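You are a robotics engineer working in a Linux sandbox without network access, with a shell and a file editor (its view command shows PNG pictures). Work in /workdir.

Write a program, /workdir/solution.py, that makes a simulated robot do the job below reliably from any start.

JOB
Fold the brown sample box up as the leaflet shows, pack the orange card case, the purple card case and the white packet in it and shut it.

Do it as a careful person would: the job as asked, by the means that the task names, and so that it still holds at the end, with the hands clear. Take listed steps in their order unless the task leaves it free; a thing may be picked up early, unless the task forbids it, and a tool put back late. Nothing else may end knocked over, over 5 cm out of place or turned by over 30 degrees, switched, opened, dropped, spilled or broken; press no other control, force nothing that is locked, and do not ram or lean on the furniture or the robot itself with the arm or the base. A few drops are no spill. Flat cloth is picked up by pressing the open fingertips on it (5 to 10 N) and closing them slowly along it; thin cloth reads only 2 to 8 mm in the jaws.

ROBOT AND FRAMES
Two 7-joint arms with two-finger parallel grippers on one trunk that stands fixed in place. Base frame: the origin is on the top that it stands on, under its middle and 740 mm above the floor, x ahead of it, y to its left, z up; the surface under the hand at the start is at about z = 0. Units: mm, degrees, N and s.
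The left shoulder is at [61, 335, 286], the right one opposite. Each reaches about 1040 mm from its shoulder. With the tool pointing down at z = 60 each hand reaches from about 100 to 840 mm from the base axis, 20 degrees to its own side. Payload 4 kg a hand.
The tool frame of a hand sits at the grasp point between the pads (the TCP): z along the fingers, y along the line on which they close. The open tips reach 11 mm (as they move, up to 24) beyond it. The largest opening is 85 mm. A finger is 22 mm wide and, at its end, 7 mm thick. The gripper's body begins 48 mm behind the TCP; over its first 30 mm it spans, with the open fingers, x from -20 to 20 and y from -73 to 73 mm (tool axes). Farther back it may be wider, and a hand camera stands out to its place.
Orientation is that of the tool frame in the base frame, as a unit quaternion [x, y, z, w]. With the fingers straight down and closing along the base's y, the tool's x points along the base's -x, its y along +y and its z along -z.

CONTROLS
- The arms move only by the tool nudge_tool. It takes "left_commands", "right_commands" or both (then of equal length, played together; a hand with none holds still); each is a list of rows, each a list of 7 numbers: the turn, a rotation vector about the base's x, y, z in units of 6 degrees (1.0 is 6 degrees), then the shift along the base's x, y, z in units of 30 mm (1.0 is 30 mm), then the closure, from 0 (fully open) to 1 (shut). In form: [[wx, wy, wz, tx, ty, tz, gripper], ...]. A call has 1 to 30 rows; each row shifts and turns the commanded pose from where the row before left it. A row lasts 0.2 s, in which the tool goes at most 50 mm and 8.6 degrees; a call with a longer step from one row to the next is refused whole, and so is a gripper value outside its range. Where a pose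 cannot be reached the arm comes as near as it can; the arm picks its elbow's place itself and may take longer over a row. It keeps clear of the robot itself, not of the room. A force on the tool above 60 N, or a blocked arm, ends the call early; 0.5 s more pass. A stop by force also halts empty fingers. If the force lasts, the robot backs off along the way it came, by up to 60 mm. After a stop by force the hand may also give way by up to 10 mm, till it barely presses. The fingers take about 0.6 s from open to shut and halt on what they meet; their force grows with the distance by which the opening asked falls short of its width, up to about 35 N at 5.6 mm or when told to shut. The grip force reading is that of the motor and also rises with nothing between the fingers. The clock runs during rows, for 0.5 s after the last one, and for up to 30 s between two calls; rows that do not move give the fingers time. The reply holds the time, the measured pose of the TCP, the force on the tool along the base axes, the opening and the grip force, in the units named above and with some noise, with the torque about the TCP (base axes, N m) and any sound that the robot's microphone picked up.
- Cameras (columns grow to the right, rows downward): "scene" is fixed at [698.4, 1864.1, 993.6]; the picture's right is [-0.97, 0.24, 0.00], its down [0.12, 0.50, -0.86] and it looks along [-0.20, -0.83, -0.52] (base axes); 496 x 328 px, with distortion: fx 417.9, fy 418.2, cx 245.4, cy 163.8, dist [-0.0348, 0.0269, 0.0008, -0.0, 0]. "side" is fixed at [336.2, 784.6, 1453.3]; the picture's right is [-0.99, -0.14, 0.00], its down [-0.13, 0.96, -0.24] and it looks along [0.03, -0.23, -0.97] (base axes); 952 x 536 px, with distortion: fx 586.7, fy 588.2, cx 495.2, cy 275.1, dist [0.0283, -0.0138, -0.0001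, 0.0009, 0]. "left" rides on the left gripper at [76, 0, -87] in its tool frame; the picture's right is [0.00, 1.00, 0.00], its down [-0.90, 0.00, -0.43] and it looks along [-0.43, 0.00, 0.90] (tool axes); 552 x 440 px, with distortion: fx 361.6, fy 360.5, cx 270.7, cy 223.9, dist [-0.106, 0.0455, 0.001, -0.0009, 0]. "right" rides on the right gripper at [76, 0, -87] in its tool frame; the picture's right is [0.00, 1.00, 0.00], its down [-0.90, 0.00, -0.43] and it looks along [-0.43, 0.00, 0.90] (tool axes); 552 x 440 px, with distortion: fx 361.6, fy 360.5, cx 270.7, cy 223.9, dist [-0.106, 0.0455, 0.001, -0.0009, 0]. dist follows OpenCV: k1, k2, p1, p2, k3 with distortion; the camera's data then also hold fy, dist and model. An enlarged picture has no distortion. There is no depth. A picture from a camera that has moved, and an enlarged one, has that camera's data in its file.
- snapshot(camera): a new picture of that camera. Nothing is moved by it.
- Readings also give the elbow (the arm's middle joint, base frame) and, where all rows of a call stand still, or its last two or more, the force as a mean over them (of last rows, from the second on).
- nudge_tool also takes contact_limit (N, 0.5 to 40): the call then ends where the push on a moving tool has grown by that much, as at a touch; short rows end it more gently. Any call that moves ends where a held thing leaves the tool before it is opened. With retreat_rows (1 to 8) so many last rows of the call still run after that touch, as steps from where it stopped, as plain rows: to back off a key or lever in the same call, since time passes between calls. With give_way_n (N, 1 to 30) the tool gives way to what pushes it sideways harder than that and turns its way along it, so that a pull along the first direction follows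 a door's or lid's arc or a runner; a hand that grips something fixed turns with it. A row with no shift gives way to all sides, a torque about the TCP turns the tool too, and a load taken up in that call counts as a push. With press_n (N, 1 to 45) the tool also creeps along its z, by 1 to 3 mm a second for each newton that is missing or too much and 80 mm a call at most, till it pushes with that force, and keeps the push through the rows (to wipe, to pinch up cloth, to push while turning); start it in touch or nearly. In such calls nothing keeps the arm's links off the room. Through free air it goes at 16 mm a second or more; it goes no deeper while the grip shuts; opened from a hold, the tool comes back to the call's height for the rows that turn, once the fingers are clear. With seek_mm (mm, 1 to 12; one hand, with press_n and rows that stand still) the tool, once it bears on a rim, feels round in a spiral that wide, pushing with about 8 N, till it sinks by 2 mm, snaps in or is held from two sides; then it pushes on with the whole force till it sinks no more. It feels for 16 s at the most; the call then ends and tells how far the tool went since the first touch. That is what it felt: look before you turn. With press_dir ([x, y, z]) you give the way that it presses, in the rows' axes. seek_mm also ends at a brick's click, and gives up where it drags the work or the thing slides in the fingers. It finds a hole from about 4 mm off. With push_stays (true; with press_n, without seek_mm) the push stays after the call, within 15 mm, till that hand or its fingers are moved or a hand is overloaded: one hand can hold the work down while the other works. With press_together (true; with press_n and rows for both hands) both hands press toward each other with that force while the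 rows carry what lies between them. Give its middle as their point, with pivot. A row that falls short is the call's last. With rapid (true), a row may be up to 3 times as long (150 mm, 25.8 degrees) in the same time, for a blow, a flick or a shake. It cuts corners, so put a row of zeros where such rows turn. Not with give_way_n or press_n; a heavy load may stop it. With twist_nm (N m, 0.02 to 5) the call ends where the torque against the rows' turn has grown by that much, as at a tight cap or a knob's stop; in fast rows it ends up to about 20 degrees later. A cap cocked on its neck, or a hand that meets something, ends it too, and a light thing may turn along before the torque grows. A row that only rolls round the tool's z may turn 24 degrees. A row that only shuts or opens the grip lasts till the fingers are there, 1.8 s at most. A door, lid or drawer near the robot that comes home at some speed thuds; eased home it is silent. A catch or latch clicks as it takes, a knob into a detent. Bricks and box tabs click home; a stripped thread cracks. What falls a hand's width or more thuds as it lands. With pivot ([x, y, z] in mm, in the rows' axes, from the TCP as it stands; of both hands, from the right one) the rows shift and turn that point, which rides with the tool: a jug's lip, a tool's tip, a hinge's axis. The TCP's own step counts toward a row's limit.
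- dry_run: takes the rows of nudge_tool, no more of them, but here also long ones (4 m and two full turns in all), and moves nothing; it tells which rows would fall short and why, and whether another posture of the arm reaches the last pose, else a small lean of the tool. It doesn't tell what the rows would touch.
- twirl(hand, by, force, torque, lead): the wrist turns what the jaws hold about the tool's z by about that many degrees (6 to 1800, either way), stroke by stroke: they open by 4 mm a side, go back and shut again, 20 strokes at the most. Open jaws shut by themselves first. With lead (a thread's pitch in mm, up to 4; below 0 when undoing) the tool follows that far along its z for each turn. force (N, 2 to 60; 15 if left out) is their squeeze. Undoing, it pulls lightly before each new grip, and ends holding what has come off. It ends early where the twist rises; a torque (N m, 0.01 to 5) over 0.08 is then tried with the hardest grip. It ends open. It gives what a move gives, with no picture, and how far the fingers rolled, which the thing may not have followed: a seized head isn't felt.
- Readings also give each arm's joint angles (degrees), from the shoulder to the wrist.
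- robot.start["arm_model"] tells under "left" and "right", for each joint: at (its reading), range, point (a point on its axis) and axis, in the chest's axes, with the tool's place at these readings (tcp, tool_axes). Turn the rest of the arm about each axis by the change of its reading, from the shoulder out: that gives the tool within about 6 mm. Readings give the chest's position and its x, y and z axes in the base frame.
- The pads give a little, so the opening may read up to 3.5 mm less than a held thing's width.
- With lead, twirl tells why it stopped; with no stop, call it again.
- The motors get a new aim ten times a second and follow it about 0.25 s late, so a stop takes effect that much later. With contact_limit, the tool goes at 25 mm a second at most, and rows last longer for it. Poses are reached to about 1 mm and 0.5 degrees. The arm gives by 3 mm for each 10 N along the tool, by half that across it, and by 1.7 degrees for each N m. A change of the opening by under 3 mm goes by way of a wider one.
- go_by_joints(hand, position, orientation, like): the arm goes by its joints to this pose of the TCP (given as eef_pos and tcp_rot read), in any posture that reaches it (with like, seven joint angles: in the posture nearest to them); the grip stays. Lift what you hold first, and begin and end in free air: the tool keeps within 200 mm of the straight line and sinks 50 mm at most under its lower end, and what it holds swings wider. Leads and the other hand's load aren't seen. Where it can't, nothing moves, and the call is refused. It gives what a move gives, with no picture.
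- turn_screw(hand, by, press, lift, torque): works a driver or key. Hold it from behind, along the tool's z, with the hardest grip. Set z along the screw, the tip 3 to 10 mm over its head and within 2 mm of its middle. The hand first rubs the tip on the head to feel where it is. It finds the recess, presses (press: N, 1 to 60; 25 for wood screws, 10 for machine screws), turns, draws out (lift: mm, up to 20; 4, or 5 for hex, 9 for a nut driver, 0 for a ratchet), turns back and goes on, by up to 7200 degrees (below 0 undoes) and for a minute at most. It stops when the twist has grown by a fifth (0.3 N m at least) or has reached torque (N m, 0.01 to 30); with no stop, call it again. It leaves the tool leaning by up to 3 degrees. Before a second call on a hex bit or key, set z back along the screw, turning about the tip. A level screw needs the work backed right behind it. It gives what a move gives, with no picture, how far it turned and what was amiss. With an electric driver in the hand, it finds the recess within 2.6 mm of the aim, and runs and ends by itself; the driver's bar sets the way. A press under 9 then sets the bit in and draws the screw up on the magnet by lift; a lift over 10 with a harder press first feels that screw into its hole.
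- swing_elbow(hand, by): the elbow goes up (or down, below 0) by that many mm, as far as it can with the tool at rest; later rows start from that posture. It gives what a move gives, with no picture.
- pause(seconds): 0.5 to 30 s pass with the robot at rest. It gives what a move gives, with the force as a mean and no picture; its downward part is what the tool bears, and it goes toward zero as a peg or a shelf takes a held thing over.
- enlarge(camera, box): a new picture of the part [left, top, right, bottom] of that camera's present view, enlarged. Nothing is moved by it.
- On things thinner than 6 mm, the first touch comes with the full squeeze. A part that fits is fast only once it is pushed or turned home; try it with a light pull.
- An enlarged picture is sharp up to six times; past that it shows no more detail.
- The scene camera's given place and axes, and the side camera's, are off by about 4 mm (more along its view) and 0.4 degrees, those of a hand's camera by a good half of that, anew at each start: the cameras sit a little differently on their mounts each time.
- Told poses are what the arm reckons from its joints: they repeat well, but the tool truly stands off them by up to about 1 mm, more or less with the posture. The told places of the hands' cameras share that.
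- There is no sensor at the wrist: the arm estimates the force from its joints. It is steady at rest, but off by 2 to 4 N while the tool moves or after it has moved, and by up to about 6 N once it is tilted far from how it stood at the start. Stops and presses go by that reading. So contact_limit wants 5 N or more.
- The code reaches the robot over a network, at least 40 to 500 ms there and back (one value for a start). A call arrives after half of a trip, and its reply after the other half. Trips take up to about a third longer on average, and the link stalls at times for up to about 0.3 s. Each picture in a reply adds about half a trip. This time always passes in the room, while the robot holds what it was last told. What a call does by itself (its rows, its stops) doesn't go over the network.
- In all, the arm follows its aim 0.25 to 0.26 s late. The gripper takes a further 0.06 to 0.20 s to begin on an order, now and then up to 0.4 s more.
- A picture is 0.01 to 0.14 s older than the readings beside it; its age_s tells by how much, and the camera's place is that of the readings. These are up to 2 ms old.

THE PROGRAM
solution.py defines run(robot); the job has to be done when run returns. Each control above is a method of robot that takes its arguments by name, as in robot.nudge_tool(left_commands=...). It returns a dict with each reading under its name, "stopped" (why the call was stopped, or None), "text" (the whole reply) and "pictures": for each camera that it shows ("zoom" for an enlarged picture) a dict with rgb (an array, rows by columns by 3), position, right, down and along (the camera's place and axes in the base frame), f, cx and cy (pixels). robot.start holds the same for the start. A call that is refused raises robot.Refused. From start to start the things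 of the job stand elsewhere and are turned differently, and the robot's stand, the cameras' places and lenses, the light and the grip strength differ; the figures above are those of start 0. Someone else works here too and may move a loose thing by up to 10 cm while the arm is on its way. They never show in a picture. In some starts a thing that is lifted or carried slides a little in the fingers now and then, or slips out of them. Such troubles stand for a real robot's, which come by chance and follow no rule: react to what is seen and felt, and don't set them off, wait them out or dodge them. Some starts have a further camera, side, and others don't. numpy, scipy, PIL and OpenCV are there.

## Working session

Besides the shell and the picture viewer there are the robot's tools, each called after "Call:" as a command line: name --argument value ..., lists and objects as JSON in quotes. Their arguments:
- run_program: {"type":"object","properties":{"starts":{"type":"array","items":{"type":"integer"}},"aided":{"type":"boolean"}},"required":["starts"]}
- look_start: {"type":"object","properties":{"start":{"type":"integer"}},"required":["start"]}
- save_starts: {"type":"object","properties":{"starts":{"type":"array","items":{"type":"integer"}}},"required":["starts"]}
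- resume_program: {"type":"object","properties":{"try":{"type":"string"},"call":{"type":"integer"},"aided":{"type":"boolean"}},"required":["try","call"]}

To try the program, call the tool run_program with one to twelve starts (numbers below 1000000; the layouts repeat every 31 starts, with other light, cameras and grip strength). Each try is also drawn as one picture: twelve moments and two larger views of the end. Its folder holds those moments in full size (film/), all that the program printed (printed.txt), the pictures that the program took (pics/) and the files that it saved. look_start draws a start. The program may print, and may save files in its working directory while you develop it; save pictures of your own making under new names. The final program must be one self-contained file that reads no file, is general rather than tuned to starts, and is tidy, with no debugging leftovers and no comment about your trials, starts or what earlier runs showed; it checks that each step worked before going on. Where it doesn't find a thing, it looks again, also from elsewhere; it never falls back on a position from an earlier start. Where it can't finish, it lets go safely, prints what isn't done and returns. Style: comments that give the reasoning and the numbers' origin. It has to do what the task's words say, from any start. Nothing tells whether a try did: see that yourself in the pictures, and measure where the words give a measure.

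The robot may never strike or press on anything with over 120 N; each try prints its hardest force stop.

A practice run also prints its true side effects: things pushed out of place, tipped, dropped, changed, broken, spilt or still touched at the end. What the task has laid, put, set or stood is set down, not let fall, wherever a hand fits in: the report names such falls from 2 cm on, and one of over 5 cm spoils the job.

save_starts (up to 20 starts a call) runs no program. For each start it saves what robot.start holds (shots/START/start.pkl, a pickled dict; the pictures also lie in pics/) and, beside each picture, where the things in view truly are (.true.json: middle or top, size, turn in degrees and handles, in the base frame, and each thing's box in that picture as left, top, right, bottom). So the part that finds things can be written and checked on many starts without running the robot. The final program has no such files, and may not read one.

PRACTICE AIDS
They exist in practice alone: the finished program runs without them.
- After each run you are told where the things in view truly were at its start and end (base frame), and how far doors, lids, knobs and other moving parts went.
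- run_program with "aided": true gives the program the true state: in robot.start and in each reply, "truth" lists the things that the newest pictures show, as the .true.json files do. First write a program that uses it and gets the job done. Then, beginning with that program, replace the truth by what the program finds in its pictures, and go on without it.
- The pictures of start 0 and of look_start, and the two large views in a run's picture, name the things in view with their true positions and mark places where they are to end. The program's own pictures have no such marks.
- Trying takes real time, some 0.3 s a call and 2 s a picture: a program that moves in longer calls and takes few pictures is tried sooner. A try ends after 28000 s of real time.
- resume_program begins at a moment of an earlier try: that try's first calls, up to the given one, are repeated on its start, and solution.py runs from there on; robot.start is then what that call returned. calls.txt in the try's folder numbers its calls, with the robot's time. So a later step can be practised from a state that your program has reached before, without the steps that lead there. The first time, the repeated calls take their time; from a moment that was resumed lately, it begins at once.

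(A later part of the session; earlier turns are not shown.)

Call:
run_program --starts '[3,0]' --aided true

```text
start 3: the program ran to its end; ended at 764 s after 532 calls; force stops 0; side effects: none; picture: runs/083_start3/film.png
truly, at the start (base frame, mm): brown sample box middle [197.0, -139.0, 2.0], turned 168.0 degrees; orange card case middle [466.0, -113.0, 9.0], turned 131.0 degrees; brown sample box inside top [197.0, -141.0, 3.0], turned 168.0 degrees; purple card case middle [458.0, -284.0, 9.0], turned -84.0 degrees; white packet middle [272.0, -491.0, 10.0], turned 158.0 degrees; brown sample box left front ear middle [358.0, -74.0, 2.0], turned to -0.0 degrees (shut 90.0, open 0.0); brown sample box left side middle [339.0, -169.0, 2.0], turned to 0.0 degrees (shut 90.0, open 0.0); brown sample box left lid wing middle [290.0, -349.0, 2.0], turned to 0.0 degrees (shut 90.0, open 0.0); brown sample box inner wall middle [228.0, 3.0, 2.0], turned to -0.0 degrees (shut 90.0, open 0.0); brown sample box wall top middle [222.0, -21.0, 2.0], turned to -0.0 degrees (shut 90.0, open 0.0)
truly, at the end (base frame, mm): brown sample box middle [231.0, 6.0, 2.0], turned -127.0 degrees; orange card case middle [269.0, 55.0, 12.0], turned -127.0 degrees; brown sample box inside top [232.0, 5.0, 3.0], turned -127.0 degrees; purple card case middle [194.0, -45.0, 12.0], turned 53.0 degrees; white packet middle [236.0, 3.0, 13.0], turned -128.0 degrees; brown sample box wall top middle [176.0, 47.0, 47.0], turned to 87.2 degrees (shut 90.0, open 0.0); brown sample box inner wall middle [179.0, 45.0, 25.0], turned to 93.3 degrees (shut 90.0, open 0.0); brown sample box front wall middle [173.0, 49.0, 24.0], turned to 89.4 degrees (shut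 90.0, open 0.0); brown sample box lid flap middle [182.0, 43.0, 24.0], turned to 83.5 degrees (shut 90.0, open 0.0); brown sample box lid middle [236.0, 2.0, 44.0], turned to 94.4 degrees (shut 90.0, open 0.0); brown sample box back wall middle [288.0, -38.0, 24.0], turned to 87.3 degrees (shut 90.0, open 0.0); brown sample box right front ear middle [120.0, -27.0, 24.0], turned to 89.6 degrees (shut 90.0, open 0.0); brown sample box left front ear middle [232.0, 121.0, 24.0], turned to 89.6 degrees (shut 90.0, open 0.0); brown sample box left back ear middle [343.0, 41.0, 24.0], turned to 89.4 degrees (shut 90.0, open 0.0); brown sample box right back ear middle [227.0, -112.0, 24.0], turned to 89.4 degrees (shut 90.0, open 0.0); brown sample box right lid wing middle [163.0, -91.0, 27.0], turned to 87.6 degrees (shut 90.0, open 0.0)
truly, parts that move: brown sample box left front ear turns from 90 (shut) to 0 (open) degrees: -0 at the start, -30.8 to 133.3 on the way, 89.6 at the end; brown sample box left side turns from 90 (shut) to 0 (open) degrees: 0 at the start, 0 to 147 on the way, 88.8 at the end; brown sample box left lid wing turns from 90 (shut) to 0 (open) degrees: 0 at the start, 0 to 88.4 on the way, 88 at the end; brown sample box inner wall turns from 90 (shut) to 0 (open) degrees: -0 at the start, -0 to 105.9 on the way, 93.3 at the end; brown sample box wall top turns from 90 (shut) to 0 (open) degrees: -0 at the start, -0 to 88.3 on the way, 87.2 at the end; brown sample box front wall turns from 90 (shut) to 0 (open) degrees: -0 at the start, -0 to 90.6 on the way, 89.4 at the end; brown sample box back wall turns from 90 (shut) to 0 (open) degrees: -0 at the start, -0.4 to 90.6 on the way, 87.3 at the end; brown sample box left back ear turns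 from 90 (shut) to 0 (open) degrees: 0 at the start, -30.8 to 116.7 on the way, 89.4 at the end

start 0: the program ran to its end; ended at 785 s after 703 calls; force stops 0; side effects: none; picture: runs/083_start0/film.png
truly, at the start (base frame, mm): brown sample box middle [246.0, 448.0, 2.0], turned -115.0 degrees; orange card case middle [462.0, 703.0, 9.0], turned 139.0 degrees; brown sample box inside top [247.0, 447.0, 3.0], turned -115.0 degrees; purple card case middle [647.0, 402.0, 9.0], turned -30.0 degrees; white packet middle [598.0, 247.0, 10.0], turned -86.0 degrees; leaflet middle [349.0, -71.0, 133.0], turned -148.0 degrees; brown sample box left lid wing middle [471.0, 492.0, 2.0], turned to 0.0 degrees (shut 90.0, open 0.0); brown sample box lid middle [412.0, 371.0, 2.0], turned to -0.0 degrees (shut 90.0, open 0.0); brown sample box left back ear middle [391.0, 540.0, 2.0], turned to 0.0 degrees (shut 90.0, open 0.0); brown sample box back wall middle [331.0, 409.0, 2.0], turned to -0.0 degrees (shut 90.0, open 0.0); brown sample box lid flap middle [489.0, 336.0, 2.0], turned to 0.0 degrees (shut 90.0, open 0.0); brown sample box left side middle [306.0, 579.0, 2.0], turned to 0.0 degrees (shut 90.0, open 0.0); brown sample box right lid wing middle [358.0, 248.0, 2.0], turned to 0.0 degrees (shut 90.0, open 0.0); brown sample box right back ear middle [270.0, 278.0, 2.0], turned to 0.0 degrees (shut 90.0, open 0.0); brown sample box left front ear middle [218.0, 619.0, 2.0], turned to -0.0 degrees (shut 90.0, open 0.0); brown sample box front wall middle [160.0, 488.0, 2.0], turned to -0.0 degrees (shut 90.0, open 0.0)
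truly, at the end (base frame, mm): brown sample box middle [431.0, 264.0, 2.0], turned 113.0 degrees; orange card case middle [453.0, 204.0, 12.0], turned 113.0 degrees; brown sample box inside top [429.0, 264.0, 3.0], turned 113.0 degrees; purple card case middle [725.0, 574.0, 9.0], turned -17.0 degrees; white packet middle [585.0, 576.0, 10.0], turned -53.0 degrees; brown sample box left lid wing middle [308.0, 86.0, 37.0], turned to 87.8 degrees (shut 90.0, open 0.0); brown sample box wall top middle [494.0, 291.0, 47.0], turned to 82.0 degrees (shut 90.0, open 0.0); brown sample box left side middle [478.0, 152.0, 24.0], turned to 88.8 degrees (shut 90.0, open 0.0); brown sample box left front ear middle [530.0, 204.0, 25.0], turned to 89.6 degrees (shut 90.0, open 0.0); leaflet middle [349.0, -71.0, 133.0], turned -148.0 degrees; brown sample box left back ear middle [401.0, 147.0, 24.0], turned to 80.0 degrees (shut 90.0, open 0.0); brown sample box inner wall middle [491.0, 289.0, 25.0], turned to 97.0 degrees (shut 90.0, open 0.0); brown sample box front wall middle [497.0, 292.0, 24.0], turned to 89.4 degrees (shut 90.0, open 0.0); brown sample box lid flap middle [195.0, 166.0, 47.0], turned to 53.9 degrees (shut 90.0, open 0.0); brown sample box back wall middle [344.0, 228.0, 5.0], turned to 9.6 degrees (shut 90.0, open 0.0); brown sample box lid middle [263.0, 194.0, 20.0], turned to -0.3 degrees (shut 90.0, open 0.0)
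truly, parts that move: brown sample box left lid wing turns from 90 (shut) to 0 (open) degrees: 0 at the start, 0 to 87.9 on the way, 87.8 at the end; brown sample box lid turns from 90 (shut) to 0 (open) degrees: -0 at the start, -0.3 to 0.7 on the way, -0.3 at the end; brown sample box left back ear turns from 90 (shut) to 0 (open) degrees: 0 at the start, -35.5 to 136.6 on the way, 80 at the end; brown sample box back wall turns from 90 (shut) to 0 (open) degrees: -0 at the start, -0.8 to 9.6 on the way, 9.6 at the end; brown sample box lid flap turns from 90 (shut) to 0 (open) degrees: 0 at the start, 0 to 65 on the way, 53.9 at the end; brown sample box left side turns from 90 (shut) to 0 (open) degrees: 0 at the start, 0 to 149.5 on the way, 88.8 at the end; brown sample box right lid wing turns from 90 (shut) to 0 (open) degrees: 0 at the start, 0 to 88.1 on the way, 88.1 at the end; brown sample box right back ear turns from 90 (shut) to 0 (open) degrees: 0 at the start, -35.4 to 143.6 on the way, 80.1 at the end
```

```bash
cd /workdir && cat > l2.sh <<'E'
#!/bin/bash
# compact logs: l2.sh [runprefix] [lines]; looks that show nothing of note are left out
n=${1:-$(ls /workdir/runs | tail -1 | cut -d_ -f1)}
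for d in /workdir/runs/${n}*; do echo "== $(basename $d)"; grep -v -E "make way|== |^ +[~^]+$" $d/log.txt | sed -E 's/ box \[[^]]*\] y[-0-9.]+//; s/ z\[[^]]*\]//; s/ d\[-?[01]\.[0-9], -?[01]\.[0-9]\] -?0\.[0-9]//; s/ cpu [0-2]$//; s/ card case//; s/ +/ /g; s/worker //; s/ t=[0-9]+//; s/ look//' | grep -v -E '^\[[0-9]+\] ?( f\[[^]]*\])?$' | tail -${2:-200} | tr '\n' ';' | cut -c1-${3:-6000}; echo; tail -8 $d/printed.txt; done
E
./l2.sh 083
```

```text
== 083_start0
[0] d[245.8, 447.0] -114.9 ANYWHERE ora>[464, 701] pur>[648, 399] !pur3/-0 whi>[599, 245];[14] -- carry purple by left s35 from [646, 401, 0] to [690, 365, 0] y146; carried err 0.2 -0.4 z0.2 tilt0;[27] -- slide to [285, 448] y245 by left at [-80, 0, 6];[40] d[5.5, -16.4] -2.1 ;[52] plan 8 right cam 172 hold [-55, 0, 5] cpu 3;[59] RS=87 RFE=-25 RBE=-35 f[-9, 3, 25];[59] -- slide to [342, 356] y34 by left at [122, 0, 16];[66] RS=83;[75] d[-0.1, -2.8] 0.3 !RFE-23/-9;[82] RFE=-22 !RFE-22/-9;[87] !RFE-20/-9 f[8, -2, 24];[87] plan 27 right cam -8 hold [55, 25, 9] cpu 21;[94] LS=85 LFE=-35 LBE=-35 RFE=-18 !RFE-18/-9 f[7, -2, 23];[108] RFE=-15;[113] RFE=-12 f[0, -2, 24];[113] plan 32 right cam 45 hold [60, 160, 6];[119] LS=81 LFE=81 f[0, -2, 25];[126] RFE=-9;[131] plan 21 left cam -45 hold [-70, 0, 3];[137] RS=79 RFE=80 f[-3, -3, 28];[149] plan 23 right cam 5 hold [70, 35, 6];[155] FW=48 WT=26 f[1, 8, 30];[165] -- carry white packet by left s35 from [599, 247, 0] to [585, 575, 0] y128; carried err 0.3 -0.4 z0.4 tilt0;[178] -- slide to [417, 276] y44 by right at [-122, 0, 16];[192] LS=85;[204] plan 12 right cam 90 hold [0, 185, 6] cpu 3; TEXT 207 heard: click, click;[211] FW=90 WT=84 LS=90 RS=88 !IW2/92 !LFE82/90 !RFE82/90 f[1, -13, 39] cpu 3;[218] !LFE82/90;[223] !LFE82/90 !RFE81/90 f[-1, 0, 27];[223] plan 31 right cam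 45 hold [60, 160, 6];[229] LS=95 LBE=80 !LFE82/90 f[-1, -1, 27];[239] LS=90 !IW2/92 !LFE82/90;[244] !IW2/92 !LFE82/90 f[-1, -2, 28];[244] plan 14 left cam 0 hold [-60, 160, 3];[250] RBE=78 !RFE82/90 f[0, 0, 29];[260] !IW2/92 !LFE82/90;[265] !IW2/92 !LFE82/90 f[-2, -2, 30];[265] plan 25 left cam -90 hold [-45, 102, 6];[271] BW=6 !IW2/97 !RFE82/90 f[-1, 0, 29];[279] !IW2/97 !LFE81/90 !RFE82/90;[281] -- carry purple by left s30 from [689, 366, 0] to [725, 575, 0] y163;[287] !IW2/97 !LFE80/90 !RFE82/90; carried err 0.8 0.2 z0.7 tilt0;[294] !IW2/97 !LFE81/90 !RFE82/90;[294] -- slide to [620, 317] y94 by left at [122, 0, 16];[299] !IW2/97 !LFE81/90 !RFE82/90;[307] RFE=83 !IW2/97 !LFE80/90;[313] IW=3;[318] !IW3/97 f[9, 1, 30];[318] plan 31 right cam 8 hold [55, 170, 6] cpu 3;[324] LW=87 !IW3/97 f[9, 1, 30];[334] !IW3/97;[339] !IW3/97 !LFE82/90 f[-11, 1, 35];[339] plan 14 left cam 8 hold [-55, 195, 3];[345] RW=87 !IW3/97 !LFE83/90 f[-12, 1, 34];[354] BW=9 !IW3/97;[360] !IW3/97 f[1, -10, 36];[360] plan 25 right cam -5 hold [15, 132, 6];[366] FL=52 !IW3/97 f[1, -10, 36];[366] -- slide to [430, 265] y113 by left at [122, 0, 16];[373] !IW3/97 !LFE82/90;[381] !IW3/97;[386] !LFE82/90 !RFE83/90;[388] -- carry orange by left s30 from [462, 703, 0] to [453, 205, 3] y113;[394] !IW3/97 !LFE82/90 !RFE82/90; carried err 0.4 0.5 z-0.3 tilt0;[401] !IW4/97 !LFE82/90 !RFE81/90;[406] !IW4/97 !LFE82/90 !RFE81/90;[408] -- carry orange by left s30 from [453, 205, 3] to [453, 205, 3] y113;[414] RFE=80 !IW4/97 !LFE82/90 !RFE80/90; carried err 0.7 0.1 z0.2 tilt0;[421] !IW4/97 !LFE82/90 !RFE80/90;[426] !IW4/97 !LFE82/90 !RFE80/90;[428] -- carry orange by left s30 from [453, 203, 3] to [453, 205, 3] y113;[434] !IW4/97 !LFE82/90 !RFE80/90; carried err 1.4 0.3 z-1.2 tilt0;[441] !IW4/97 !LFE82/90 !RFE80/90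;[446] !IW4/97 !LFE82/90 !RFE80/90;[448] -- carry orange by left s30 from [452, 205, 3] to [453, 204, 3] y113;[454] !IW4/97 !LFE82/90 !RFE80/90; carried err 0.8 0.3 z0.3 tilt0;[461] !IW4/97 !LFE81/90 !RFE80/90;[466] !IW4/97 !LFE82/90 !RFE80/90;[468] -- carry orange by left s30 from [452, 204, 3] to [453, 204, 3] y113;[474] !IW4/97 !LFE82/90 !RFE80/90; carried err 0.6 0.1 z-0.5 tilt0;[481] !IW4/97 !LFE82/90 !RFE80/90;[486] !IW4/97 !LFE82/90 !RFE80/90;[488] -- carry orange by left s30 from [453, 204, 3] to [453, 204, 3] y113;[494] !IW4/97 !LFE81/90 !RFE80/90; carried err 0.2 0.3 z-0.3 tilt0;[501] !IW4/97 !LFE81/90 !RFE80/90;[506] !IW4/97 !LFE81/90 !RFE80/90;[508] -- carry orange by left s30 from [453, 204, 3] to [453, 204, 3] y113;[514] !IW4/97 !LFE81/90 !RFE80/90; carried err 1.2 0.4 z0.5 tilt0;[521] !IW4/97 !LFE81/90 !RFE80/90;[526] !IW4/97 !LFE82/90 !RFE80/90;[528] -- carry orange by left s30 from [452, 204, 3] to [453, 204, 3] y113;[534] !IW4/97 !LFE81/90 !RFE80/90; carried err 0.6 -0.0 z0.0 tilt0;[541] !IW4/97 !LFE81/90 !RFE80/90;[546] !IW4/97 !LFE81/90 !RFE80/90;[548] -- carry orange by left s30 from [453, 204, 3] to [453, 204, 3] y113;[554] !IW4/97 !LFE81/90 !RFE80/90; carried err 0.4 0.4 z-0.5 tilt0;[561] !IW4/97 !LFE81/90 !RFE80/90;[566] !IW4/97 !LFE82/90 !RFE80/90;[568] -- carry orange by left s30 from [453, 204, 3] to [453, 204, 3] y113;[574] !IW4/97 !LFE82/90 !RFE80/90; carried err 1.2 0.6 z-0.5 tilt0;[581] !IW4/97 !LFE82/90 !RFE80/90;[586] !IW4/97 !LFE82/90 !RFE80/90;[588] -- carry orange by left s30 from [453, 203, 3] to [453, 204, 3] y113;[594] !IW4/97 !LFE81/90 !RFE80/90; carried err 0.9 0.1 z-1.1 tilt0;[601] !IW4/97 !LFE81/90 !RFE80/90;[606] ERR[1.1, -1.1] -0.0 !IW4/97 !LFE82/90 !RFE80/90;[608] -- carry orange by left s30 from [452, 205, 3] to [453, 204, 3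] y113;[614] !IW4/97 !LFE81/90 !RFE80/90; carried err 0.9 -0.1 z0.4 tilt0;[621] !IW4/97 !LFE82/90 !RFE80/90;[626] !IW4/97 !LFE82/90 !RFE80/90;[628] -- carry orange by left s30 from [453, 205, 3] to [453, 204, 3] y113;[634] ERR[1.3, -1.0] -0.2 !IW4/97 !LFE82/90 !RFE80/90; carried err 0.4 0.4 z0.2 tilt0;[641] ERR[1.3, -1.0] -0.1 !IW4/97 !LFE81/90 !RFE80/90;[646] ERR[1.4, -0.9] -0.2 !IW4/97 !LFE82/90 !RFE80/90;[648] -- carry orange by left s30 from [453, 204, 3] to [453, 204, 3] y113;[654] !IW4/97 !LFE82/90 !RFE80/90; carried err 0.7 -0.6 z-1.0 tilt0;[661] !IW4/97 !LFE81/90 !RFE80/90;[666] !IW5/97 !LFE82/90 !RFE80/90;[668] -- carry orange by left s30 from [453, 203, 3] to [453, 204, 3] y113;[674] !IW5/97 !LFE81/90 !RFE80/90; carried err 0.8 0.6 z0.5 tilt0;[681] !IW5/97 !LFE82/90 !RFE80/90;[686] !IW5/97 !LFE82/90 !RFE80/90;[688] -- carry orange by left s30 from [453, 204, 3] to [453, 204, 3] y113;[694] !IW5/97 !LFE82/90 !RFE80/90; carried err 0.8 -0.3 z-1.5 tilt0;[701] !IW5/97 !LFE81/90 !RFE80/90;Not done: packing it, shutting it. Reason: the orange coul

== 083_start3
[0] d[196.8, -141.5] 168.1 ANYWHERE ERR[0.3, -2.4] -0.1 ora>[466, -113] pur>[457, -284] whi>[272, -491];[19] plan 32 left cam 85 hold [-55, 0, 6];[26] RS=81 RFE=-35 RBE=-35 f[-8, -1, 30];[34] -- carry orange by right s35 from [466, -114, 0] to [585, -230, 0] y114; carried err 0.9 0.2 z0.3 tilt0;[47] -- slide to [302, -4] y154 by right at [122, 30, 16];[62] RS=84;[74] plan 31 right cam -95 hold [55, 25, 6] cpu 16;[81] LS=83 LFE=-30 LBE=-33 f[6, -1, 26];[95] plan 32 left cam 135 hold [70, -25, 3];[101] LS=79 LFE=77 f[-1, 2, 33];[123] LBE=-30;[128] plan 26 right cam -90 hold [60, 160, 11];[134] RS=80 RFE=81 f[1, -2, 28];[172] plan 28 right cam -175 hold [35, 35, 6];[178] FW=49 WT=25 f[0, 8, 32];[194] plan 22 left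 cam 90 hold [0, 185, 9]; TEXT 197 heard: click, click;[201] FW=89 WT=90 IW=90 LS=89 LFE=90 RS=89 RFE=90 f[1, -10, 41];[220] plan 29 left cam 180 hold [60, 160, 9];[226] LBE=80 f[0, 0, 26];[240] LBE=77 f[0, 3, 31];[240] plan 13 left cam 45 hold [-35, -25, 3];[246] RBE=80 f[0, 3, 31];[260] plan 22 left cam 90 hold [0, 102, 9];[266] BW=7 RBE=83 !WT90/82 !IW90/98 f[1, 4, 30];[273] !WT90/82;[278] !IW90/98 f[9, -1, 31];[278] plan 22 left cam 172 hold [55, 170, 6];[284] LW=88 !IW90/98 pur>[449, -211] f[7, -1, 31];[294] !WT90/82;[299] !IW90/98 f[-9, 0, 34];[299] plan 27 left cam 85 hold [-55, 170, 6];[305] RW=87 !IW90/98 f[-8, 0, 34];[311] RBE=80;[313] -- carry purple by right s30 from [449, -211, 0] to [480, -335, 0] y78;[319] !WT90/82; carried err 1.1 0.1 z-0.7 tilt1;[326] !WT90/82;[326] -- slide to [228, 9] y-127 by right at [-122, 0, 16];[332] !WT90/82 !IW90/98;[340] !WT90/82 !IW90/98;[349] !WT90/82 !IW90/98;[354] !WT90/82 !IW90/98 f[-1, -10, 40];[354] plan 33 right cam 82 hold [15, 132, 3] cpu 3;[360] FL=53 !WT90/82 !IW90/98 f[-1, -10, 40];[367] !WT90/82 !IW90/98;[369] -- carry orange by right s35 from [584, -229, 0] to [267, 58, 3] y-127;[376] !WT90/82 !IW90/98; carried err 1.1 -0.0 z-0.6 tilt0;[383] !WT90/82 !IW90/98;[388] !WT90/82 !IW90/98;[390] -- carry purple by right s17 from [480, -335, 0] to [191, -43, 3] y-127;[397] !WT90/82 !IW90/98; carried err 1.0 -0.0 z-0.3 tilt0;[404] !WT90/82 !IW90/98;[410] !WT90/82 !IW90/98;[412] -- carry white packet by right s30 from [272, -491, 0] to [233, 4, 3] y-127;[418] !WT90/82 !IW90/98; carried err 1.7 -0.2 z1.5 tilt0;[425] !WT90/82 !IW90/98;[432] !WT90/82 !IW90/98;[437] !WT90/81 !IW90/98 f[-3, -8, 26];[437] plan 26 left cam 90 hold [0, -72, 48];[452] BW=87 LID=90 FL=63 LBE=80 !FL63/85 !LBE80/89;[458] !FL63/85;[463] BW=90 LID=87 !FL63/85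 f[1, -7, 24];[463] plan 23 left cam 90 hold [0, -72, 48];[477] FL=67 !LID87/94 !FL67/84 !LBE82/89;[484] !LID86/94 !FL67/84;[489] !LID86/94 !FL67/84 f[-1, -8, 27];[489] plan 23 left cam 90 hold [0, -72, 48];[503] !LID87/94 !FL67/84;[510] !LID87/94 !FL67/84;[515] !LID86/94 !FL67/84 f[0, -8, 28];[515] plan 23 left cam 90 hold [0, -72, 48];[529] !LID87/94 !FL67/84;Not done: shutting it. Reason: the lid would not stay shut;cpu 57.540020078;
```

```bash
cd /workdir && cat src/e_plan.py src/f_strokes.py
```

```text
# ---------------------------------------------------------------- sharing a fold between the hands

HOVER = 75.0                     # height of the fingertips before and after a stroke
AMPLE = 35.0                     # more clearance than this counts for nothing


def rating(free, awkward):
    """A clearance, less a cost for leaning and rolling the tool that counts where room is ample."""
    return free - awkward * np.clip(free / AMPLE, 0, 1)


def key_poses(way):
    """A few poses that stand for a path when its clearance is reckoned."""
    traits = np.array([[*pose.tcp, *(100 * pose.axes.ravel()), *pose.push] for pose in way])
    chosen, apart = [], np.full(len(way), math.inf)
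    for i in range(len(way)):
        if apart[i] > 32 or i == len(way) - 1:
            chosen.append(way[i])
            apart = np.minimum(apart, np.linalg.norm(traits - traits[i], axis=1))
    return chosen


class Paths:
    """The key poses of several paths in the box's frame, as arrays."""

    def __init__(self, ways):
        keys = [key_poses(way) for way in ways]
        self.owner = np.repeat(np.arange(len(keys)), [len(poses) for poses in keys])
        self.firsts = np.flatnonzero(np.diff(self.owner, prepend=-1))
        self.tcp, self.axes, self.tip, self.push = (np.array([getattr(pose, name) for poses in keys for pose in poses])
                                                    for name in ("tcp", "axes", "tip", "push"))
        self.gap = max(pose.gap for poses in keys for pose in poses)

    def reach(self, hand, box, room, least):
        """For the paths on which this hand keeps that much freedom: {number: (freedom, awkwardness, the arm's balls)}"""
        tcp, axes = box.point(self.tcp), box.axes @ self.axes
        # Fingers that come down beside the table would catch on its edge.
        on_table = np.where(self.tip[:, 2] < CARD, -outside(tcp, room.table) - 5, AMPLE)
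        free = np.min([arm_posture(hand, tcp, axes)[2], strength(hand, tcp, self.push), on_table], axis=0)
        kept = (np.minimum.reduceat(free, self.firsts) > least)[self.owner]
        if not kept.any():
            return {}
        balls = arm_shape(hand, tcp[kept], axes[kept], self.gap)[0]
        free[kept] = np.minimum(free[kept], room.gaps(balls))
        free = np.minimum.reduceat(free, self.firsts)
        rolls = wrap(bearing(axes[self.firsts, :, 0]) - bearing(tcp[self.firsts] - SHOULDER[hand]))
        return {i: (free[i], 0.02 * abs(rolls[i]), balls[self.owner[kept] == i]) for i in np.flatnonzero(free > least)}


def thinned(balls):
    """One ball of each group that nearly coincides."""
    balls = balls.reshape(-1, 4)
    return balls[np.unique(np.round(balls / 12) @ (1e6, 1e3, 1, 1e9), return_index=True)[1]]


def pressing_pose(point, axes):
    """The shut fingers touching a level face at this point."""
    return Pose.of_tip(point + tip_extent(axes, Z) * Z, axes)


LEANS = [np.zeros(3)] + [size * level(side) for size in (14, 28, 40) for side in range(0, 360, 45)]
HOLDING_TOOLS = np.array([downward(camera, lean) for camera in range(0, 360, 45) for lean in LEANS])


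class Share:
    """Which hand works, where the other one presses, and the paths that they take in turn."""

    def __init__(self, score, worker=None, hold=None, legs=()):
        self.score, self.worker, self.hold, self.legs = score, worker, hold, legs


class Stroke:
    """One fold, in the box's frame. `ways` are the paths that the working hand may take, `holds` the
    points where the other one may pin the box with its `push`. `stages` are the folds on the way,
    `leaves` those that it should leave, and `least` those that must be reached, in their sum, with
    none over `most`. `clicks` is the number of tabs that must have been heard to go home."""

    def __init__(self, name, folds, ways, holds, push, stages, leaves, least, most=math.inf, clicks=0):
        self.name, self.ways, self.leaves, self.least, self.most, self.clicks = name, ways, leaves, least, most, clicks
        self.folds, self.paths, self.push = folds, Paths(ways), np.array(push, float)
        self.tips = np.repeat(np.array(holds, float), len(HOLDING_TOOLS), axis=0)
        self.axes = np.tile(HOLDING_TOOLS, (len(holds), 1, 1))
        self.tcp = self.tips + 4 * Z - tip_reach(0) * self.axes[:, :, 2]
        self.leaning = 0.2 * np.degrees(np.arccos(-self.axes[:, 2, 2]))

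        # How clear each hold is of the card and of the working hand does not depend on the box's place.
        holding = hand_balls(self.tcp, self.axes)
        box = Box(0, 0, 0, folds).pinned(holds[0][1])
        card = np.vstack([box.folded(stage).cloud() for stage in stages])
        clear = gaps(holding[:, :GRIPPER], thinned(as_balls(card[card[:, 2] > CARD + 6]))) + 15
        working = hand_balls(self.paths.tcp, self.paths.axes, self.paths.gap)
        self.clear = [np.minimum(clear, gaps(holding, thinned(working[self.paths.owner == i])) + 8) for i in range(len(ways))]

    def done(self, folds, clicks, slack):
        return (sum(folds[name] - angle for name, angle in self.least.items()) >= -slack
                and max(folds[name] for name in self.least) <= self.most + slack and (clicks >= self.clicks or slack >= 3))

    def share(self, box, room, held=None, least=0.0, enough=math.inf):
        """The roomiest way to do it that scores above `least`, or the first one that scores `enough`.
        `held` is (hand, pose) of a hold that may be kept."""
        best = Share(least)
        for worker in HANDS:
            holder = OTHER[worker]
            paths = self.paths.reach(worker, box, room, best.score)
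            if not paths:
                continue
            tcp, axes = box.point(self.tcp), box.axes @ self.axes
            freedom = strength(holder, tcp, self.push)
            if freedom.max() <= best.score:
                continue
            freedom = np.minimum(freedom, arm_posture(holder, tcp, axes)[2])
            awkward = self.leaning + 0.02 * np.abs(wrap(bearing(axes[:, :, 0]) - bearing(tcp - SHOULDER[holder])))
            if held and held[0] == holder:
                # A hold that stays keeps the box where it was measured.
                apart = np.linalg.norm(box.point(self.tips) - held[1].tip, axis=1) + 100 * np.abs(axes - held[1].axes).max(axis=(1, 2))
                awkward[apart < 15] -= 8
            for i, (free, cost, balls) in sorted(paths.items(), key=lambda path: -rating(*path[1][:2])):
                frees = np.minimum(np.minimum(freedom, self.clear[i]), free)
                hope = rating(frees, awkward + cost)
                order = np.argsort(-hope)[:np.count_nonzero(hope > best.score)]
                # The likeliest holds first, then a sample of the rest.
                for batch in (order[:24], order[24::max(1, len(order) // (72 if enough < math.inf else 400))]):
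                    if len(batch) and hope[batch[0]] > best.score:
                        holding = arm_shape(holder, tcp[batch], axes[batch])[0]
                        scores = rating(np.min([frees[batch], room.gaps(holding), gaps(holding, thinned(balls)) + 8], axis=0), awkward[batch] + cost)
                        if scores.max() > best.score:
                            hold = batch[scores.argmax()]
                            best = Share(scores.max(), worker, pressing_pose(self.tips[hold], self.axes[hold]), [self.ways[i]])
                            if best.score >= enough:
                                return best
        return best if best.worker else Share(0.0)


class Duet:
    """A fold in which the hands take turns. `leading` and `answering` are the choices for each,
    as lists of paths; an answer begins with the pose that pins the box, clear of the `stage`."""

    def __init__(self, name, folds, leading, answering, push, stage):
        self.name, self.folds, self.push, self.stage = name, folds, np.array(push, float), stage
        self.parts = [(choices, Paths(sum(choices, []))) for choices in (leading, answering)]

    @staticmethod
    def choices(hand, part, box, room, least):
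        choices, paths = part
        reach = paths.reach(hand, box, room, least)
        for number, legs in enumerate(choices):
            found = [reach.get(number * len(legs) + i) for i in range(len(legs))]
            if all(found):
                yield [balls for _, _, balls in found], min(free for free, _, _ in found), found[0][1], legs

    def share(self, box, room, held=None, least=0.0, enough=math.inf):
        best = Share(least)
        card = box.folded(self.stage).cloud()
        card = as_balls(card[card[:, 2] > WALL + 15])
        for worker in HANDS:
            leads = list(self.choices(worker, self.parts[0], box, room, best.score))
            answers = [(balls, min(free, gaps(balls[0][:, :GRIPPER], card).min() + 20), cost, legs)
                       for balls, free, cost, legs in self.choices(OTHER[worker], self.parts[1], box, room, best.score)] if leads else []
            pairs = [(min(lead[1], answer[1]), lead[2] + answer[2], lead, answer) for lead in leads for answer in answers]
            for free, cost, lead, answer in sorted(pairs, key=lambda pair: -rating(*pair[:2])):
                turns = [answer[0][0], *itertools.chain(*zip(lead[0], answer[0][1:]))]
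                for waiting, moving in zip(turns, turns[1:]):
                    if rating(free, cost) > best.score:
                        free = min(free, gaps(moving, waiting[-1]).min() + 8)
                if rating(free, cost) > best.score:
                    best = Share(rating(free, cost), worker, answer[3][0][0], list(itertools.chain(*zip(lead[3], answer[3][1:]))))
                    if best.score >= enough:
                        return best
        return best if best.worker else Share(0.0)



# ---------------------------------------------------------------- the folding strokes (box frame)

def facing_pose(point, facing, axes, push=NO_PUSH):
    """The shut fingers, touching this point with the rim that looks along `facing`."""
    facing = unit(facing - axes[:, 2] * (axes[:, 2] @ facing))
    return Pose.of_tip(point - tip_extent(axes, facing) * facing, axes, push=push)


def linked(corners):
    """A path through (pose, mm per row) pairs."""
    way = [corners[0][0]]
    for pose, step in corners[1:]:
        way += between(way[-1], pose, step)
    return way


def lifting_way(hinge, away, length, torque, push, rest, axes, handed):
    """Raises a panel that lies flat. No finger gets under it, so one corner of the fingertips
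    pushes on the cut edge and lifts it a few mm by friction while the tool rolls. That leaves the
    other corner below the edge; a small twist hands the edge over to that corner's flank, from
    which it cannot slip off. `torque` (N mm) is what the crease takes, `handed` is 1 or -1."""
    width = 2 * tip_extent(axes, np.cross(Z, away))
    overlap = 5.5
    roll, twist = np.degrees(np.arcsin(overlap / width)), np.degrees(np.arcsin(1.8 / width))
    handover = np.degrees(np.arcsin((overlap + 0.045 * length) / length))

    def at(angle, force, rolled, twisted, below):
        radial, square = cos(angle) * away + sin(angle) * Z, cos(angle) * Z - sin(angle) * away
        tool = turn(handed * rolled * roll * away) @ turn(handed * twisted * twist * Z) @ axes
        corner = hinge + length * radial + CARD / 2 * (Z - square) + (tip_extent(tool, Z) - below) * Z
        bending = torque / length * np.interp(angle, (0, 15, 22, 45), (0, 1, 1, 0.65))
        return facing_pose(corner, -away, tool, bending * square - force * radial)

    if length * sin(rest) > 12:
        # The edge stands high enough for the flank to meet it at once.
        touch = at(min(rest, 90), 0, 0, 0, 9)
        beside = touch.shifted((12 + length / 15) * away)
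        way = linked([(beside.lifted_to(max(HOVER, beside.tip[2] + 30)), 0), (beside, 25), (touch, 8)])
        return way + [at(angle, push * np.interp(angle, (18, 60), (1, 0)), 0, 0, 9) for angle in np.arange(90, rest, -6)[::-1]]

    # The fingers bear lightly on the table till the push has built up, or they would ride over the edge.
    # So they would with more than about 13 N on the corner; the full push comes after the handover.
    gentle = 10.5
    pushing = at(0, gentle, 0, 1, 0)
    beside = pushing.shifted(7 * away)
    way = linked([(beside.lifted_to(HOVER), 0), (beside.lifted_to(12), 32), (beside.pushing(-3 * Z), 5), (pushing.pushing(-2 * away - 3 * Z), 3),
                  (pushing.pushing(pushing.push - 3 * Z), 3), (pushing, 2)])
    way += [at(handover * t, gentle, t, 1, overlap * t) for t in (0.25, 0.5, 0.75, 1)]
    way += [at(handover, gentle, 1, twisted, overlap) for twisted in (1, 0.3, -0.3, -1)] + [at(handover, push, 1, -1, overlap)]
    for angle in np.linspace(handover, 90, 13 + int(length / 20))[1:]:
        fading = np.interp(angle, (25, 65), (1, 0))
        way.append(at(angle, push * np.interp(angle, (18, 60), (1, 0)), fading, -fading, np.interp(angle, (42, 90), (overlap, overlap + 1.5))))
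    return way


def overfolding_way(hinge, away, radius, end, force, axes, presses):
    """Presses a standing panel on inward to `end` degrees and lets it come back, so many times."""
    def at(angle, push):
        outward = sin(angle) * away - cos(angle) * Z
        face = hinge + CARD / 2 * (Z + outward) + radius * (cos(angle) * away + sin(angle) * Z)
        return facing_pose(face, -away, axes, -push * outward)

    way = [at(angle, force) for angle in np.linspace(98, end, round((end - 90) / 8))]
    way = (way + [way[-1]] * 2 + [at(angle, 0) for angle in np.arange(end - 20, 60, -20)] + [at(84, 0)]) * presses
    return way[:-1] + between(way[-2], way[-2].shifted(6 * away).lifted_to(HOVER), 30)


def square_tools(away):
    """Upright tools that meet an edge with a flat face of the fingers, for either way of rolling."""
    return [(downward(bearing(away) + quarter), handed) for quarter in (0, 90, 180, 270) for handed in (1, -1)]


def flap_ways(hinge, away, length, torque, push, rest, end, force, presses=1):
    return [lifting_way(hinge, away, length, torque, push, rest, axes, handed)
            + overfolding_way(hinge, away, length - 7, end, force, axes, presses)
            for axes, handed in square_tools(away)]


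def braced(press, away):
    """The holding hand's push. The table grips with 0.42 of it; leaning on the box with a quarter
    of it, against the other hand's push to come, makes that 0.67."""
    return press * (0.25 * away - Z)


def side_stroke(side, folds):
    """A crease springs back to about 0.63 * (furthest angle - 20 degrees), and a little less far with
    each press. The ears, bent back by the floor, stop a side near 150 degrees; three presses leave
    it nearly upright, as the roll needs it. Past upright an ear would catch in a slot,
    so from there the side is pushed back from within."""
    s, name = SIDES[side], side + " side"
    hinge, rest = np.array([s * HALF_X, 0, 0]), folds[name]
    if rest > 90:
        away, ways = -s * X, flap_ways(hinge, -s * X, WALL, 100, 5, 180 - rest, 98, 2)
    else:
        away, ways = s * X, flap_ways(hinge, s * X, WALL, 220, 12, rest, 165, 8, 3 if rest < 70 else 1)
    holds = [(s * x, y, CARD) for x in (-55, -20, 15) for y in (-25, 0, 25)]
    return Stroke(name, folds, ways, holds, braced(28, away), [{name: 90}, {name: 137}],
                  {name: 85, side + " front ear": -33, side + " back ear": -33}, {name: 80}, most=92)


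def ear_stroke(side, end, folds):
    """The fingers sweep round the ear's crease, which leans with the side, to 160 degrees."""
    s, e = SIDES[side], {"front": -1, "back": 1}[end]
    name = f"{side} {end} ear"
    lean = folds[side + " side"]
    height = 16.0

    def way(axes):
        def at(angle):
            box = Box(0, 0, 0, {side + " side": lean, name: angle})
            low, top = box.on_panel(name, [(s * 125, e * (EAR_Y + 34)), (s * 164.7, e * (EAR_Y + 34))], 0)
            low = low + (top - low) * np.clip((height - low[2]) / (top[2] - low[2]), 0, 1)
            outward = unit(-box.placing(name)[0][:, 2] * (1, 1, 0))
            touched = max(low, top, key=lambda point: point @ outward)
            return facing_pose(touched * (1, 1, 0) + height * Z, -outward, axes)

        first = min(folds[name], 30)
        beside = at(first).shifted(s * 14 * X)
        path = linked([(beside.lifted_to(HOVER), 0), (beside, 25), (beside, 8), (at(first), 8)])
        path += [at(angle) for angle in np.arange(160, first, -10)[::-1]] + [at(160)] * 2 + [at(angle) for angle in (135, 110, 85, 65)]
        return path + between(path[-1], path[-1].lifted_to(HOVER), 30)

    holds = [(s * x, -e * y, CARD) for x in (-70, -35, 0) for y in (-25, 0, 25)]
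    holds += [(x, y, CARD) for x in (-60, 0, 60) for y in (95, 160)]
    return Stroke(name, folds, [way(downward(camera)) for camera in range(0, 360, 45)], holds, -28 * Z, [{name: 90}],
                  {name: 80, side + " side": lean - 8 * (end == "front")}, {name: 64})


def on_inner_wall(x, wall, top, inner, radius):
    """A point of the inner wall's outer face, `radius` from its crease, and the outward normal there."""
    box = Box(0, 0, 0, {"front wall": wall, "wall top": top, "inner wall": inner})
    return box.on_panel("inner wall", (x, FRONT_CREASE - TOP - radius), 0), -box.placing("inner wall")[0][:, 2]


def kinking_way(x, axes):
    """Pushes the upright panel on. The sides stop the front wall near 98 degrees, so the wall
    top's crease yields. Going further would jam the panel on the ears; the hand leaves instead."""
    way = []
    for folds in ((83, 12, 11), (89, 12, 11), (95, 13, 12), (98, 19, 13), (98, 26, 14), (98, 34, 14), (98, 42, 14), (98, 50, 14)):
        face, outward = on_inner_wall(x, *folds, 35)
        way.append(facing_pose(face, Y, axes, -9 * outward))
    last = way[-1].shifted(0 * Z)
    return way + linked([(way[-1], 0), (last.shifted(14 * Z - 5 * Y), 8), (last.shifted(32 * Z - 35 * Y), 12), (last.shifted(55 * Z - 65 * Y), 20)])


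def front_wall_stroke(folds):
    """Front wall, wall top and inner wall go up as one panel, by the edge between the tabs."""
    rest = folds["front wall"] + (folds["wall top"] + folds["inner wall"]) / 2
    ways = [lifting_way(np.array([x, -HALF_Y, 0]), -Y, WALL + TOP + INNER, 400, 13, rest, axes, handed) + kinking_way(x, axes)
            for x in (-25, 0, 25) for axes, handed in square_tools(-Y) if abs(axes[1, 1]) > 0.5]
    holds = [(x, y, CARD) for x in (-70, -35, 0, 35, 70) for y in (15, 35)]
    return Stroke("front wall", folds, ways, holds, braced(33, -Y), [{"front wall": 90}], {"front wall": 52, "wall top": 20}, {"front wall": 44, "wall top": 10})


def rolling_way(wall, roll, camera):
    """The fingertips' end face carries the inner wall's edge over, with the front wall kept near
    70 degrees, till the panel lies level on the ears. Pressed down there, it tips over their top
    edge and draws the front wall up. It is pushed home against them, and a press on the wall top
    clicks the tabs into their slots."""
    def at(tip, push, lean):
        return Pose.of_tip(np.array(tip, float), downward(camera, lean * Y), push=push)

    def on_edge(wall, slope, push, lean):
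        top = min(slope - wall - 10, 95)
        return at(on_inner_wall(0, wall, top, slope - wall - top, INNER + np.interp(slope, (120, 170), (0.5, 5.5)))[0], push, lean)

    first = wall + roll
    if first < 205:
        touch = on_edge(wall, first, NO_PUSH, np.interp(first, (110, 190), (-12, 15)))
        way = linked([(touch.shifted(25 * Z), 0), (touch.shifted(4 * Z), 12), (touch.pushing((0, 2, -11)), 4)])
        for slope in np.arange(178, first + 4, -8)[::-1]:
            way.append(on_edge(np.interp(slope, (min(first + 15, 149), 150, 178), (wall, 72, 70)), slope,
                               (0, np.interp(slope, (90, 150, 180), (5, 2, -2)), np.interp(slope, (90, 140), (-11, -8))),
                               np.interp(slope, (110, 190), (-12, 15))))
    else:
        way = linked([(at((0, -32, HOVER), NO_PUSH, 15), 0), (at((0, -32, 52), NO_PUSH, 15), 12)])
    # Places of the fingertips (y, z), forces (y, z) and lean as the panel gives way.
    for y, z, outward, down, lean in ((-32, 47, 3, 10, 15), (-33, 42, 4, 16, 15), (-35, 36, 8, 19, 15), (-38, 29, 10, 12, 15),
                                      (-42, 20, 9, 4, 15), (-42, 5, 8, 5, 5)):
        way += between(way[-1], at((0, y, z), (0, -outward, -down), lean), 3.5)
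    # The tabs scrape hard over the floor. So the panel is pushed at its very edge, and borne
    # upward till the tabs are over their slots.
    home = at((0, -54, 4.5), (0, -23, 5), 5)
    clear = at((0, -35, 16), NO_PUSH, 8)
    top = at((0, -67, WALL + CARD), NO_PUSH, 0)
    pressed = top.pushing(-28 * Z)
    return way + linked([(way[-1], 0), (home, 3.5), (home, 1), (home, 1), (home.pushing(-2 * Z), 4), (clear, 8),
                         (clear.lifted_to(66), 20), (top.shifted(18 * Z), 20), (top.shifted(2 * Z), 8), (pressed, 4), (pressed, 1),
                         (top.shifted(2 * Z), 7), (top.lifted_to(HOVER + 10), 20)])[1:]


def roll_stroke(folds):
    """The hold lies in line with the outward push, so that the box cannot turn about it."""
    ways = [rolling_way(folds["front wall"], folds["wall top"] + folds["inner wall"], camera) for camera in (90, -90)]
    holds = [(0, y, CARD) for y in (55, 95, 140, 185)]
    return Stroke("inner wall", folds, ways, holds, (0, 12, -40), [{"front wall": 90}], SQUARED, {"front wall": 80}, clicks=2)


def back_wall_stroke(folds):
    """Lifting the long lid would bend the wrong crease. So the back wall is pinned instead and the
    tray tipped up by a side: that breaks the wall's crease and leaves the lid's end off the table."""
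    def tipped(pose, angle):
        hinge = np.array([0, HALF_Y, CARD / 2])
        return Pose.of_tip(hinge + turn(-angle * X) @ (pose.tip - hinge), turn(-angle * X) @ pose.axes)

    ways = []
    for s, camera, lean in itertools.product((-1, 1), (90, -90), (-30, -15)):
        grip = Pose.of_tip(np.array([s * HALF_X, -5, 20.0]), downward(camera, lean * Y))
        wide = grip.opened(30)
        arc = [tipped(grip, angle) for angle in np.arange(0, 55, 6)]
        ways.append(linked([(wide.lifted_to(HOVER), 0), (wide, 20)]) + [grip] * 4 + arc + arc[::-1] + [wide] * 3
                    + between(wide, wide.lifted_to(HOVER), 25))
    return Stroke("back wall", folds, ways, [(x, 102, CARD) for x in (-45, 0, 45)], -30 * Z, [{}],
                  {"back wall": 9, "lid": 5}, {"back wall": 5, "lid": 2})


def wing_stroke(side, folds):
    """Pressed nearly flat on the lid, a wing comes to rest upright, as it must to pass inside the side."""
    s, name = SIDES[side], side + " lid wing"
    ways = flap_ways(np.array([s * LID_X, 197, 0]), s * X, FLAP, 200, 13, folds[name], 177, 5)
    holds = [(s * x, y, CARD) for x in (-55, -20, 15) for y in (170, 195, 220)]
    return Stroke(name, folds, ways, holds, braced(32, s * X), [{name: 90}], {name: 89}, {name: 85})


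def flap_stroke(folds):
    """The box has no catch: the flap's spring against the inner wall is what keeps the lid down.
    So it is bent no further than tucking it in takes, and comes to rest near 50 degrees."""
    ways = flap_ways(np.array([0, FLAP_CREASE, 0]), Y, FLAP, 330, 17, folds["lid flap"], 106, 8.25)
    holds = [(x, y, CARD) for x in (-15, 0, 15) for y in (132, 150)]
    return Stroke("lid flap", folds, ways, holds, braced(36, Y), [{"lid flap": 90}], {"lid flap": 51}, {"lid flap": 38})


def behind_lid(wall, lid, radius, axes):
    """The fingers pushing the lid on: with their flank on its end, or on the flap if that is met
    first, while it leans back over them; then with their rim on its outer face."""
    box = Box(0, 0, 0, {"back wall": wall, "lid": lid})
    upright = bearing(-axes[1:, 2])
    end, spot = box.on_panel("lid", [(0, FLAP_CREASE + 1), (0, LID_CREASE + radius)], 0)
    flap = max(0.0, FLAP * sin(upright - 68 - (wall + lid) / 2)) * Y
    point = end + flap + min(LID - radius, end[2] - 8) * axes[:, 2] if wall + lid < upright else spot
    return facing_pose(point, -Y, axes, 300 / radius * box.placing("lid")[0][:, 2])


def lowered(folds):
    """The lid's angle at which the flap is taken in hand; it is lower already on a second try."""
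    return np.clip(folds["lid"] + 16, 63, 70)


def raising_legs(folds, camera, lean):
    """One hand's part in shutting the box: it raises the back wall, brings the lid over, and then
    pins it beside its crease: lightly while the flap is bent against the lid's spring, then hard
    enough to take that spring away. Till the wall stands, the fingers keep to the lid's end. Sliding
    inward they would drag the wall down, and the lid would bend over and jam its wings on the ears."""
    wall, lid, low, axes = folds["back wall"], folds["lid"], lowered(folds), downward(camera, lean * Y)
    far, near = LID - 15, 70
    touch = behind_lid(wall, lid, far, axes).pushing(NO_PUSH)
    beside = touch.shifted(28 * Y)          # beyond the flap, which overhangs the lid's end
    bent = np.clip(lid + 12, 14, low)
    rising = linked([(beside.lifted_to(max(HOVER, beside.tip[2]) + 25), 0), (beside, 25), (touch, 8)])
    rising += [behind_lid(angle, np.interp(angle, (wall, 90), (lid, bent)), far, axes) for angle in np.arange(90, wall, -5)[::-1]]
    rising += [behind_lid(90, angle, np.interp(angle, (38, 57), (far, 85)), axes) for angle in np.arange(57, bent, -4)[::-1]]
    rising += between(rising[-1], behind_lid(90, max(57, bent), near, axes), 8)
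    over = behind_lid(90, low, near, axes)
    pin = facing_pose(Box(0, 0, 0, {"back wall": 90, "lid": low}).on_panel("lid", (0, LID_CREASE + 10), 0), -Y, downward(camera))
    pinning = linked([(over, 0), (over.shifted(8 * Z + 5 * Y), 5), (pin.shifted(14 * Z + 3 * Y), 14), (pin.shifted(3 * Z), 5), (pin.pushing(-8 * Z), 4)])
    leaving = linked([(pin, 0), (pin.shifted(6 * Z), 4), (pin.shifted(50 * Z + 70 * Y), 25)])
    return [rising, between(rising[-1], over, 4), pinning, between(pinning[-1], pin.pushing(-24 * Z), 4), leaving]


def tucking_legs(folds, camera, lean):
    """The other hand's part: it pins the front wall's outer edge, leaning out from under the flap, and
    stays till the lid is so low that the box cannot shoot away. Then it tucks the flap in and presses the lid flush."""
    def on_flap(lid, flap, force):
        """Pushed on its face, a flap that is little bent slips away and the lid goes down instead.
        So the fingers' end first pushes on its edge, nearly in line with the lid."""
        box = Box(0, 0, 0, {"back wall": 90, "lid": lid, "lid flap": flap})
        slope = lid + flap - 90
        leaning = np.interp(slope, (48, 76), (lean, 15))
        axes, push = downward(camera, -leaning * Y), -force * box.placing("lid")[0][:, 1]
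        edge, face = box.on_panel("lid flap", [(0, FLAP_CREASE + FLAP), (0, FLAP_CREASE + FLAP - TIP_X)], 0)
        return Pose.of_tip(edge, axes, push=push) if slope < leaning else facing_pose(face, Y, axes, push)

    tuck = 105                              # the flap's edge clears the inner wall from 97 degrees on, and it lags by 8
    hold = Pose.of_tip(np.array([0, -HALF_Y - 1, WALL + CARD]), downward(camera, -lean * Y))
    low, rest = lowered(folds), min(folds["lid flap"], 75)
    waiting = on_flap(low - 6, rest, 0).shifted(16 * Z - 20 * Y)
    off = linked([(hold, 0), (hold.shifted(4 * Z), 5), (hold.shifted(6 * Z - 55 * Y), 15), (waiting, 25)])
    touching = linked([(waiting, 0), (on_flap(low, rest, 0).shifted(8 * Z - 8 * Y), 12), (on_flap(low + 0.5, rest + 4, 2), 4)])
    bending = [on_flap(np.interp(flap, (60, tuck), (low, max(low, 66))), flap, 5) for flap in np.arange(tuck, rest + 6, -7)[::-1]]
    tucks = [on_flap(lid, flap, 5) for lid, flap in ((70, tuck), (72, tuck), (74, tuck), (77, tuck - 2))]
    free = tucks[-1].shifted(-13 * Y)
    lid = pressing_pose(np.array([0, -47, WALL + CARD + 0.5]), free.axes)
    tucking = linked([(bending[-1], 0), *((pose, 4) for pose in tucks), (free, 3), (free.shifted(45 * Z), 15),
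                      (lid.shifted(47 * Z), 15), (lid.shifted(32 * Z), 10), (lid.shifted(15 * Z), 4)])
    flush, top = (pressing_pose(np.array([0, y, WALL + CARD + 0.5]), downward(camera)) for y in (-47, -68))
    pressing = linked([(tucking[-1], 0), (flush, 3), (flush, 1), (flush.shifted(9 * Z), 5), (top.shifted(9 * Z), 12), (top.shifted(2 * Z), 5)])
    pressing += linked([(pressing[-1], 0), (top.pushing(-24 * Z), 4), (top.shifted(3 * Z), 6), (top.shifted(50 * Z), 20)])
    return [[hold], off, touching, bending, tucking, pressing]


def closing_duet(folds):
    """Neither hand turns its knuckles toward the flap, which would catch in them."""
    cameras = (45, 90, 135, -45, -90, -135)
    return Duet("lid", folds, [raising_legs(folds, camera, lean) for lean in (18, 4) for camera in cameras],
                [tucking_legs(folds, camera, 42) for camera in cameras], (0, 7, -27), {"back wall": 90, "lid": 57})


# The leaflet's steps up to the packing.
STEPS = ([functools.partial(side_stroke, side) for side in SIDES]
         + [functools.partial(ear_stroke, side, "front") for side in SIDES] + [front_wall_stroke, roll_stroke]
         + [functools.partial(ear_stroke, side, "back") for side in SIDES] + [back_wall_stroke]
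         + [functools.partial(wing_stroke, side) for side in SIDES] + [flap_stroke])
SHUT = {"back wall": 88, "lid": 92, "lid flap": 87}
# How else the shutting may end: the flap outside the front wall or on top of it, or the lid sprung open.
AJAR = [dict(zip(SHUT, angles)) for angles in ((84, 73, 30), (88, 79, 88), (45, 50, 54), (15, 40, 54))]
```

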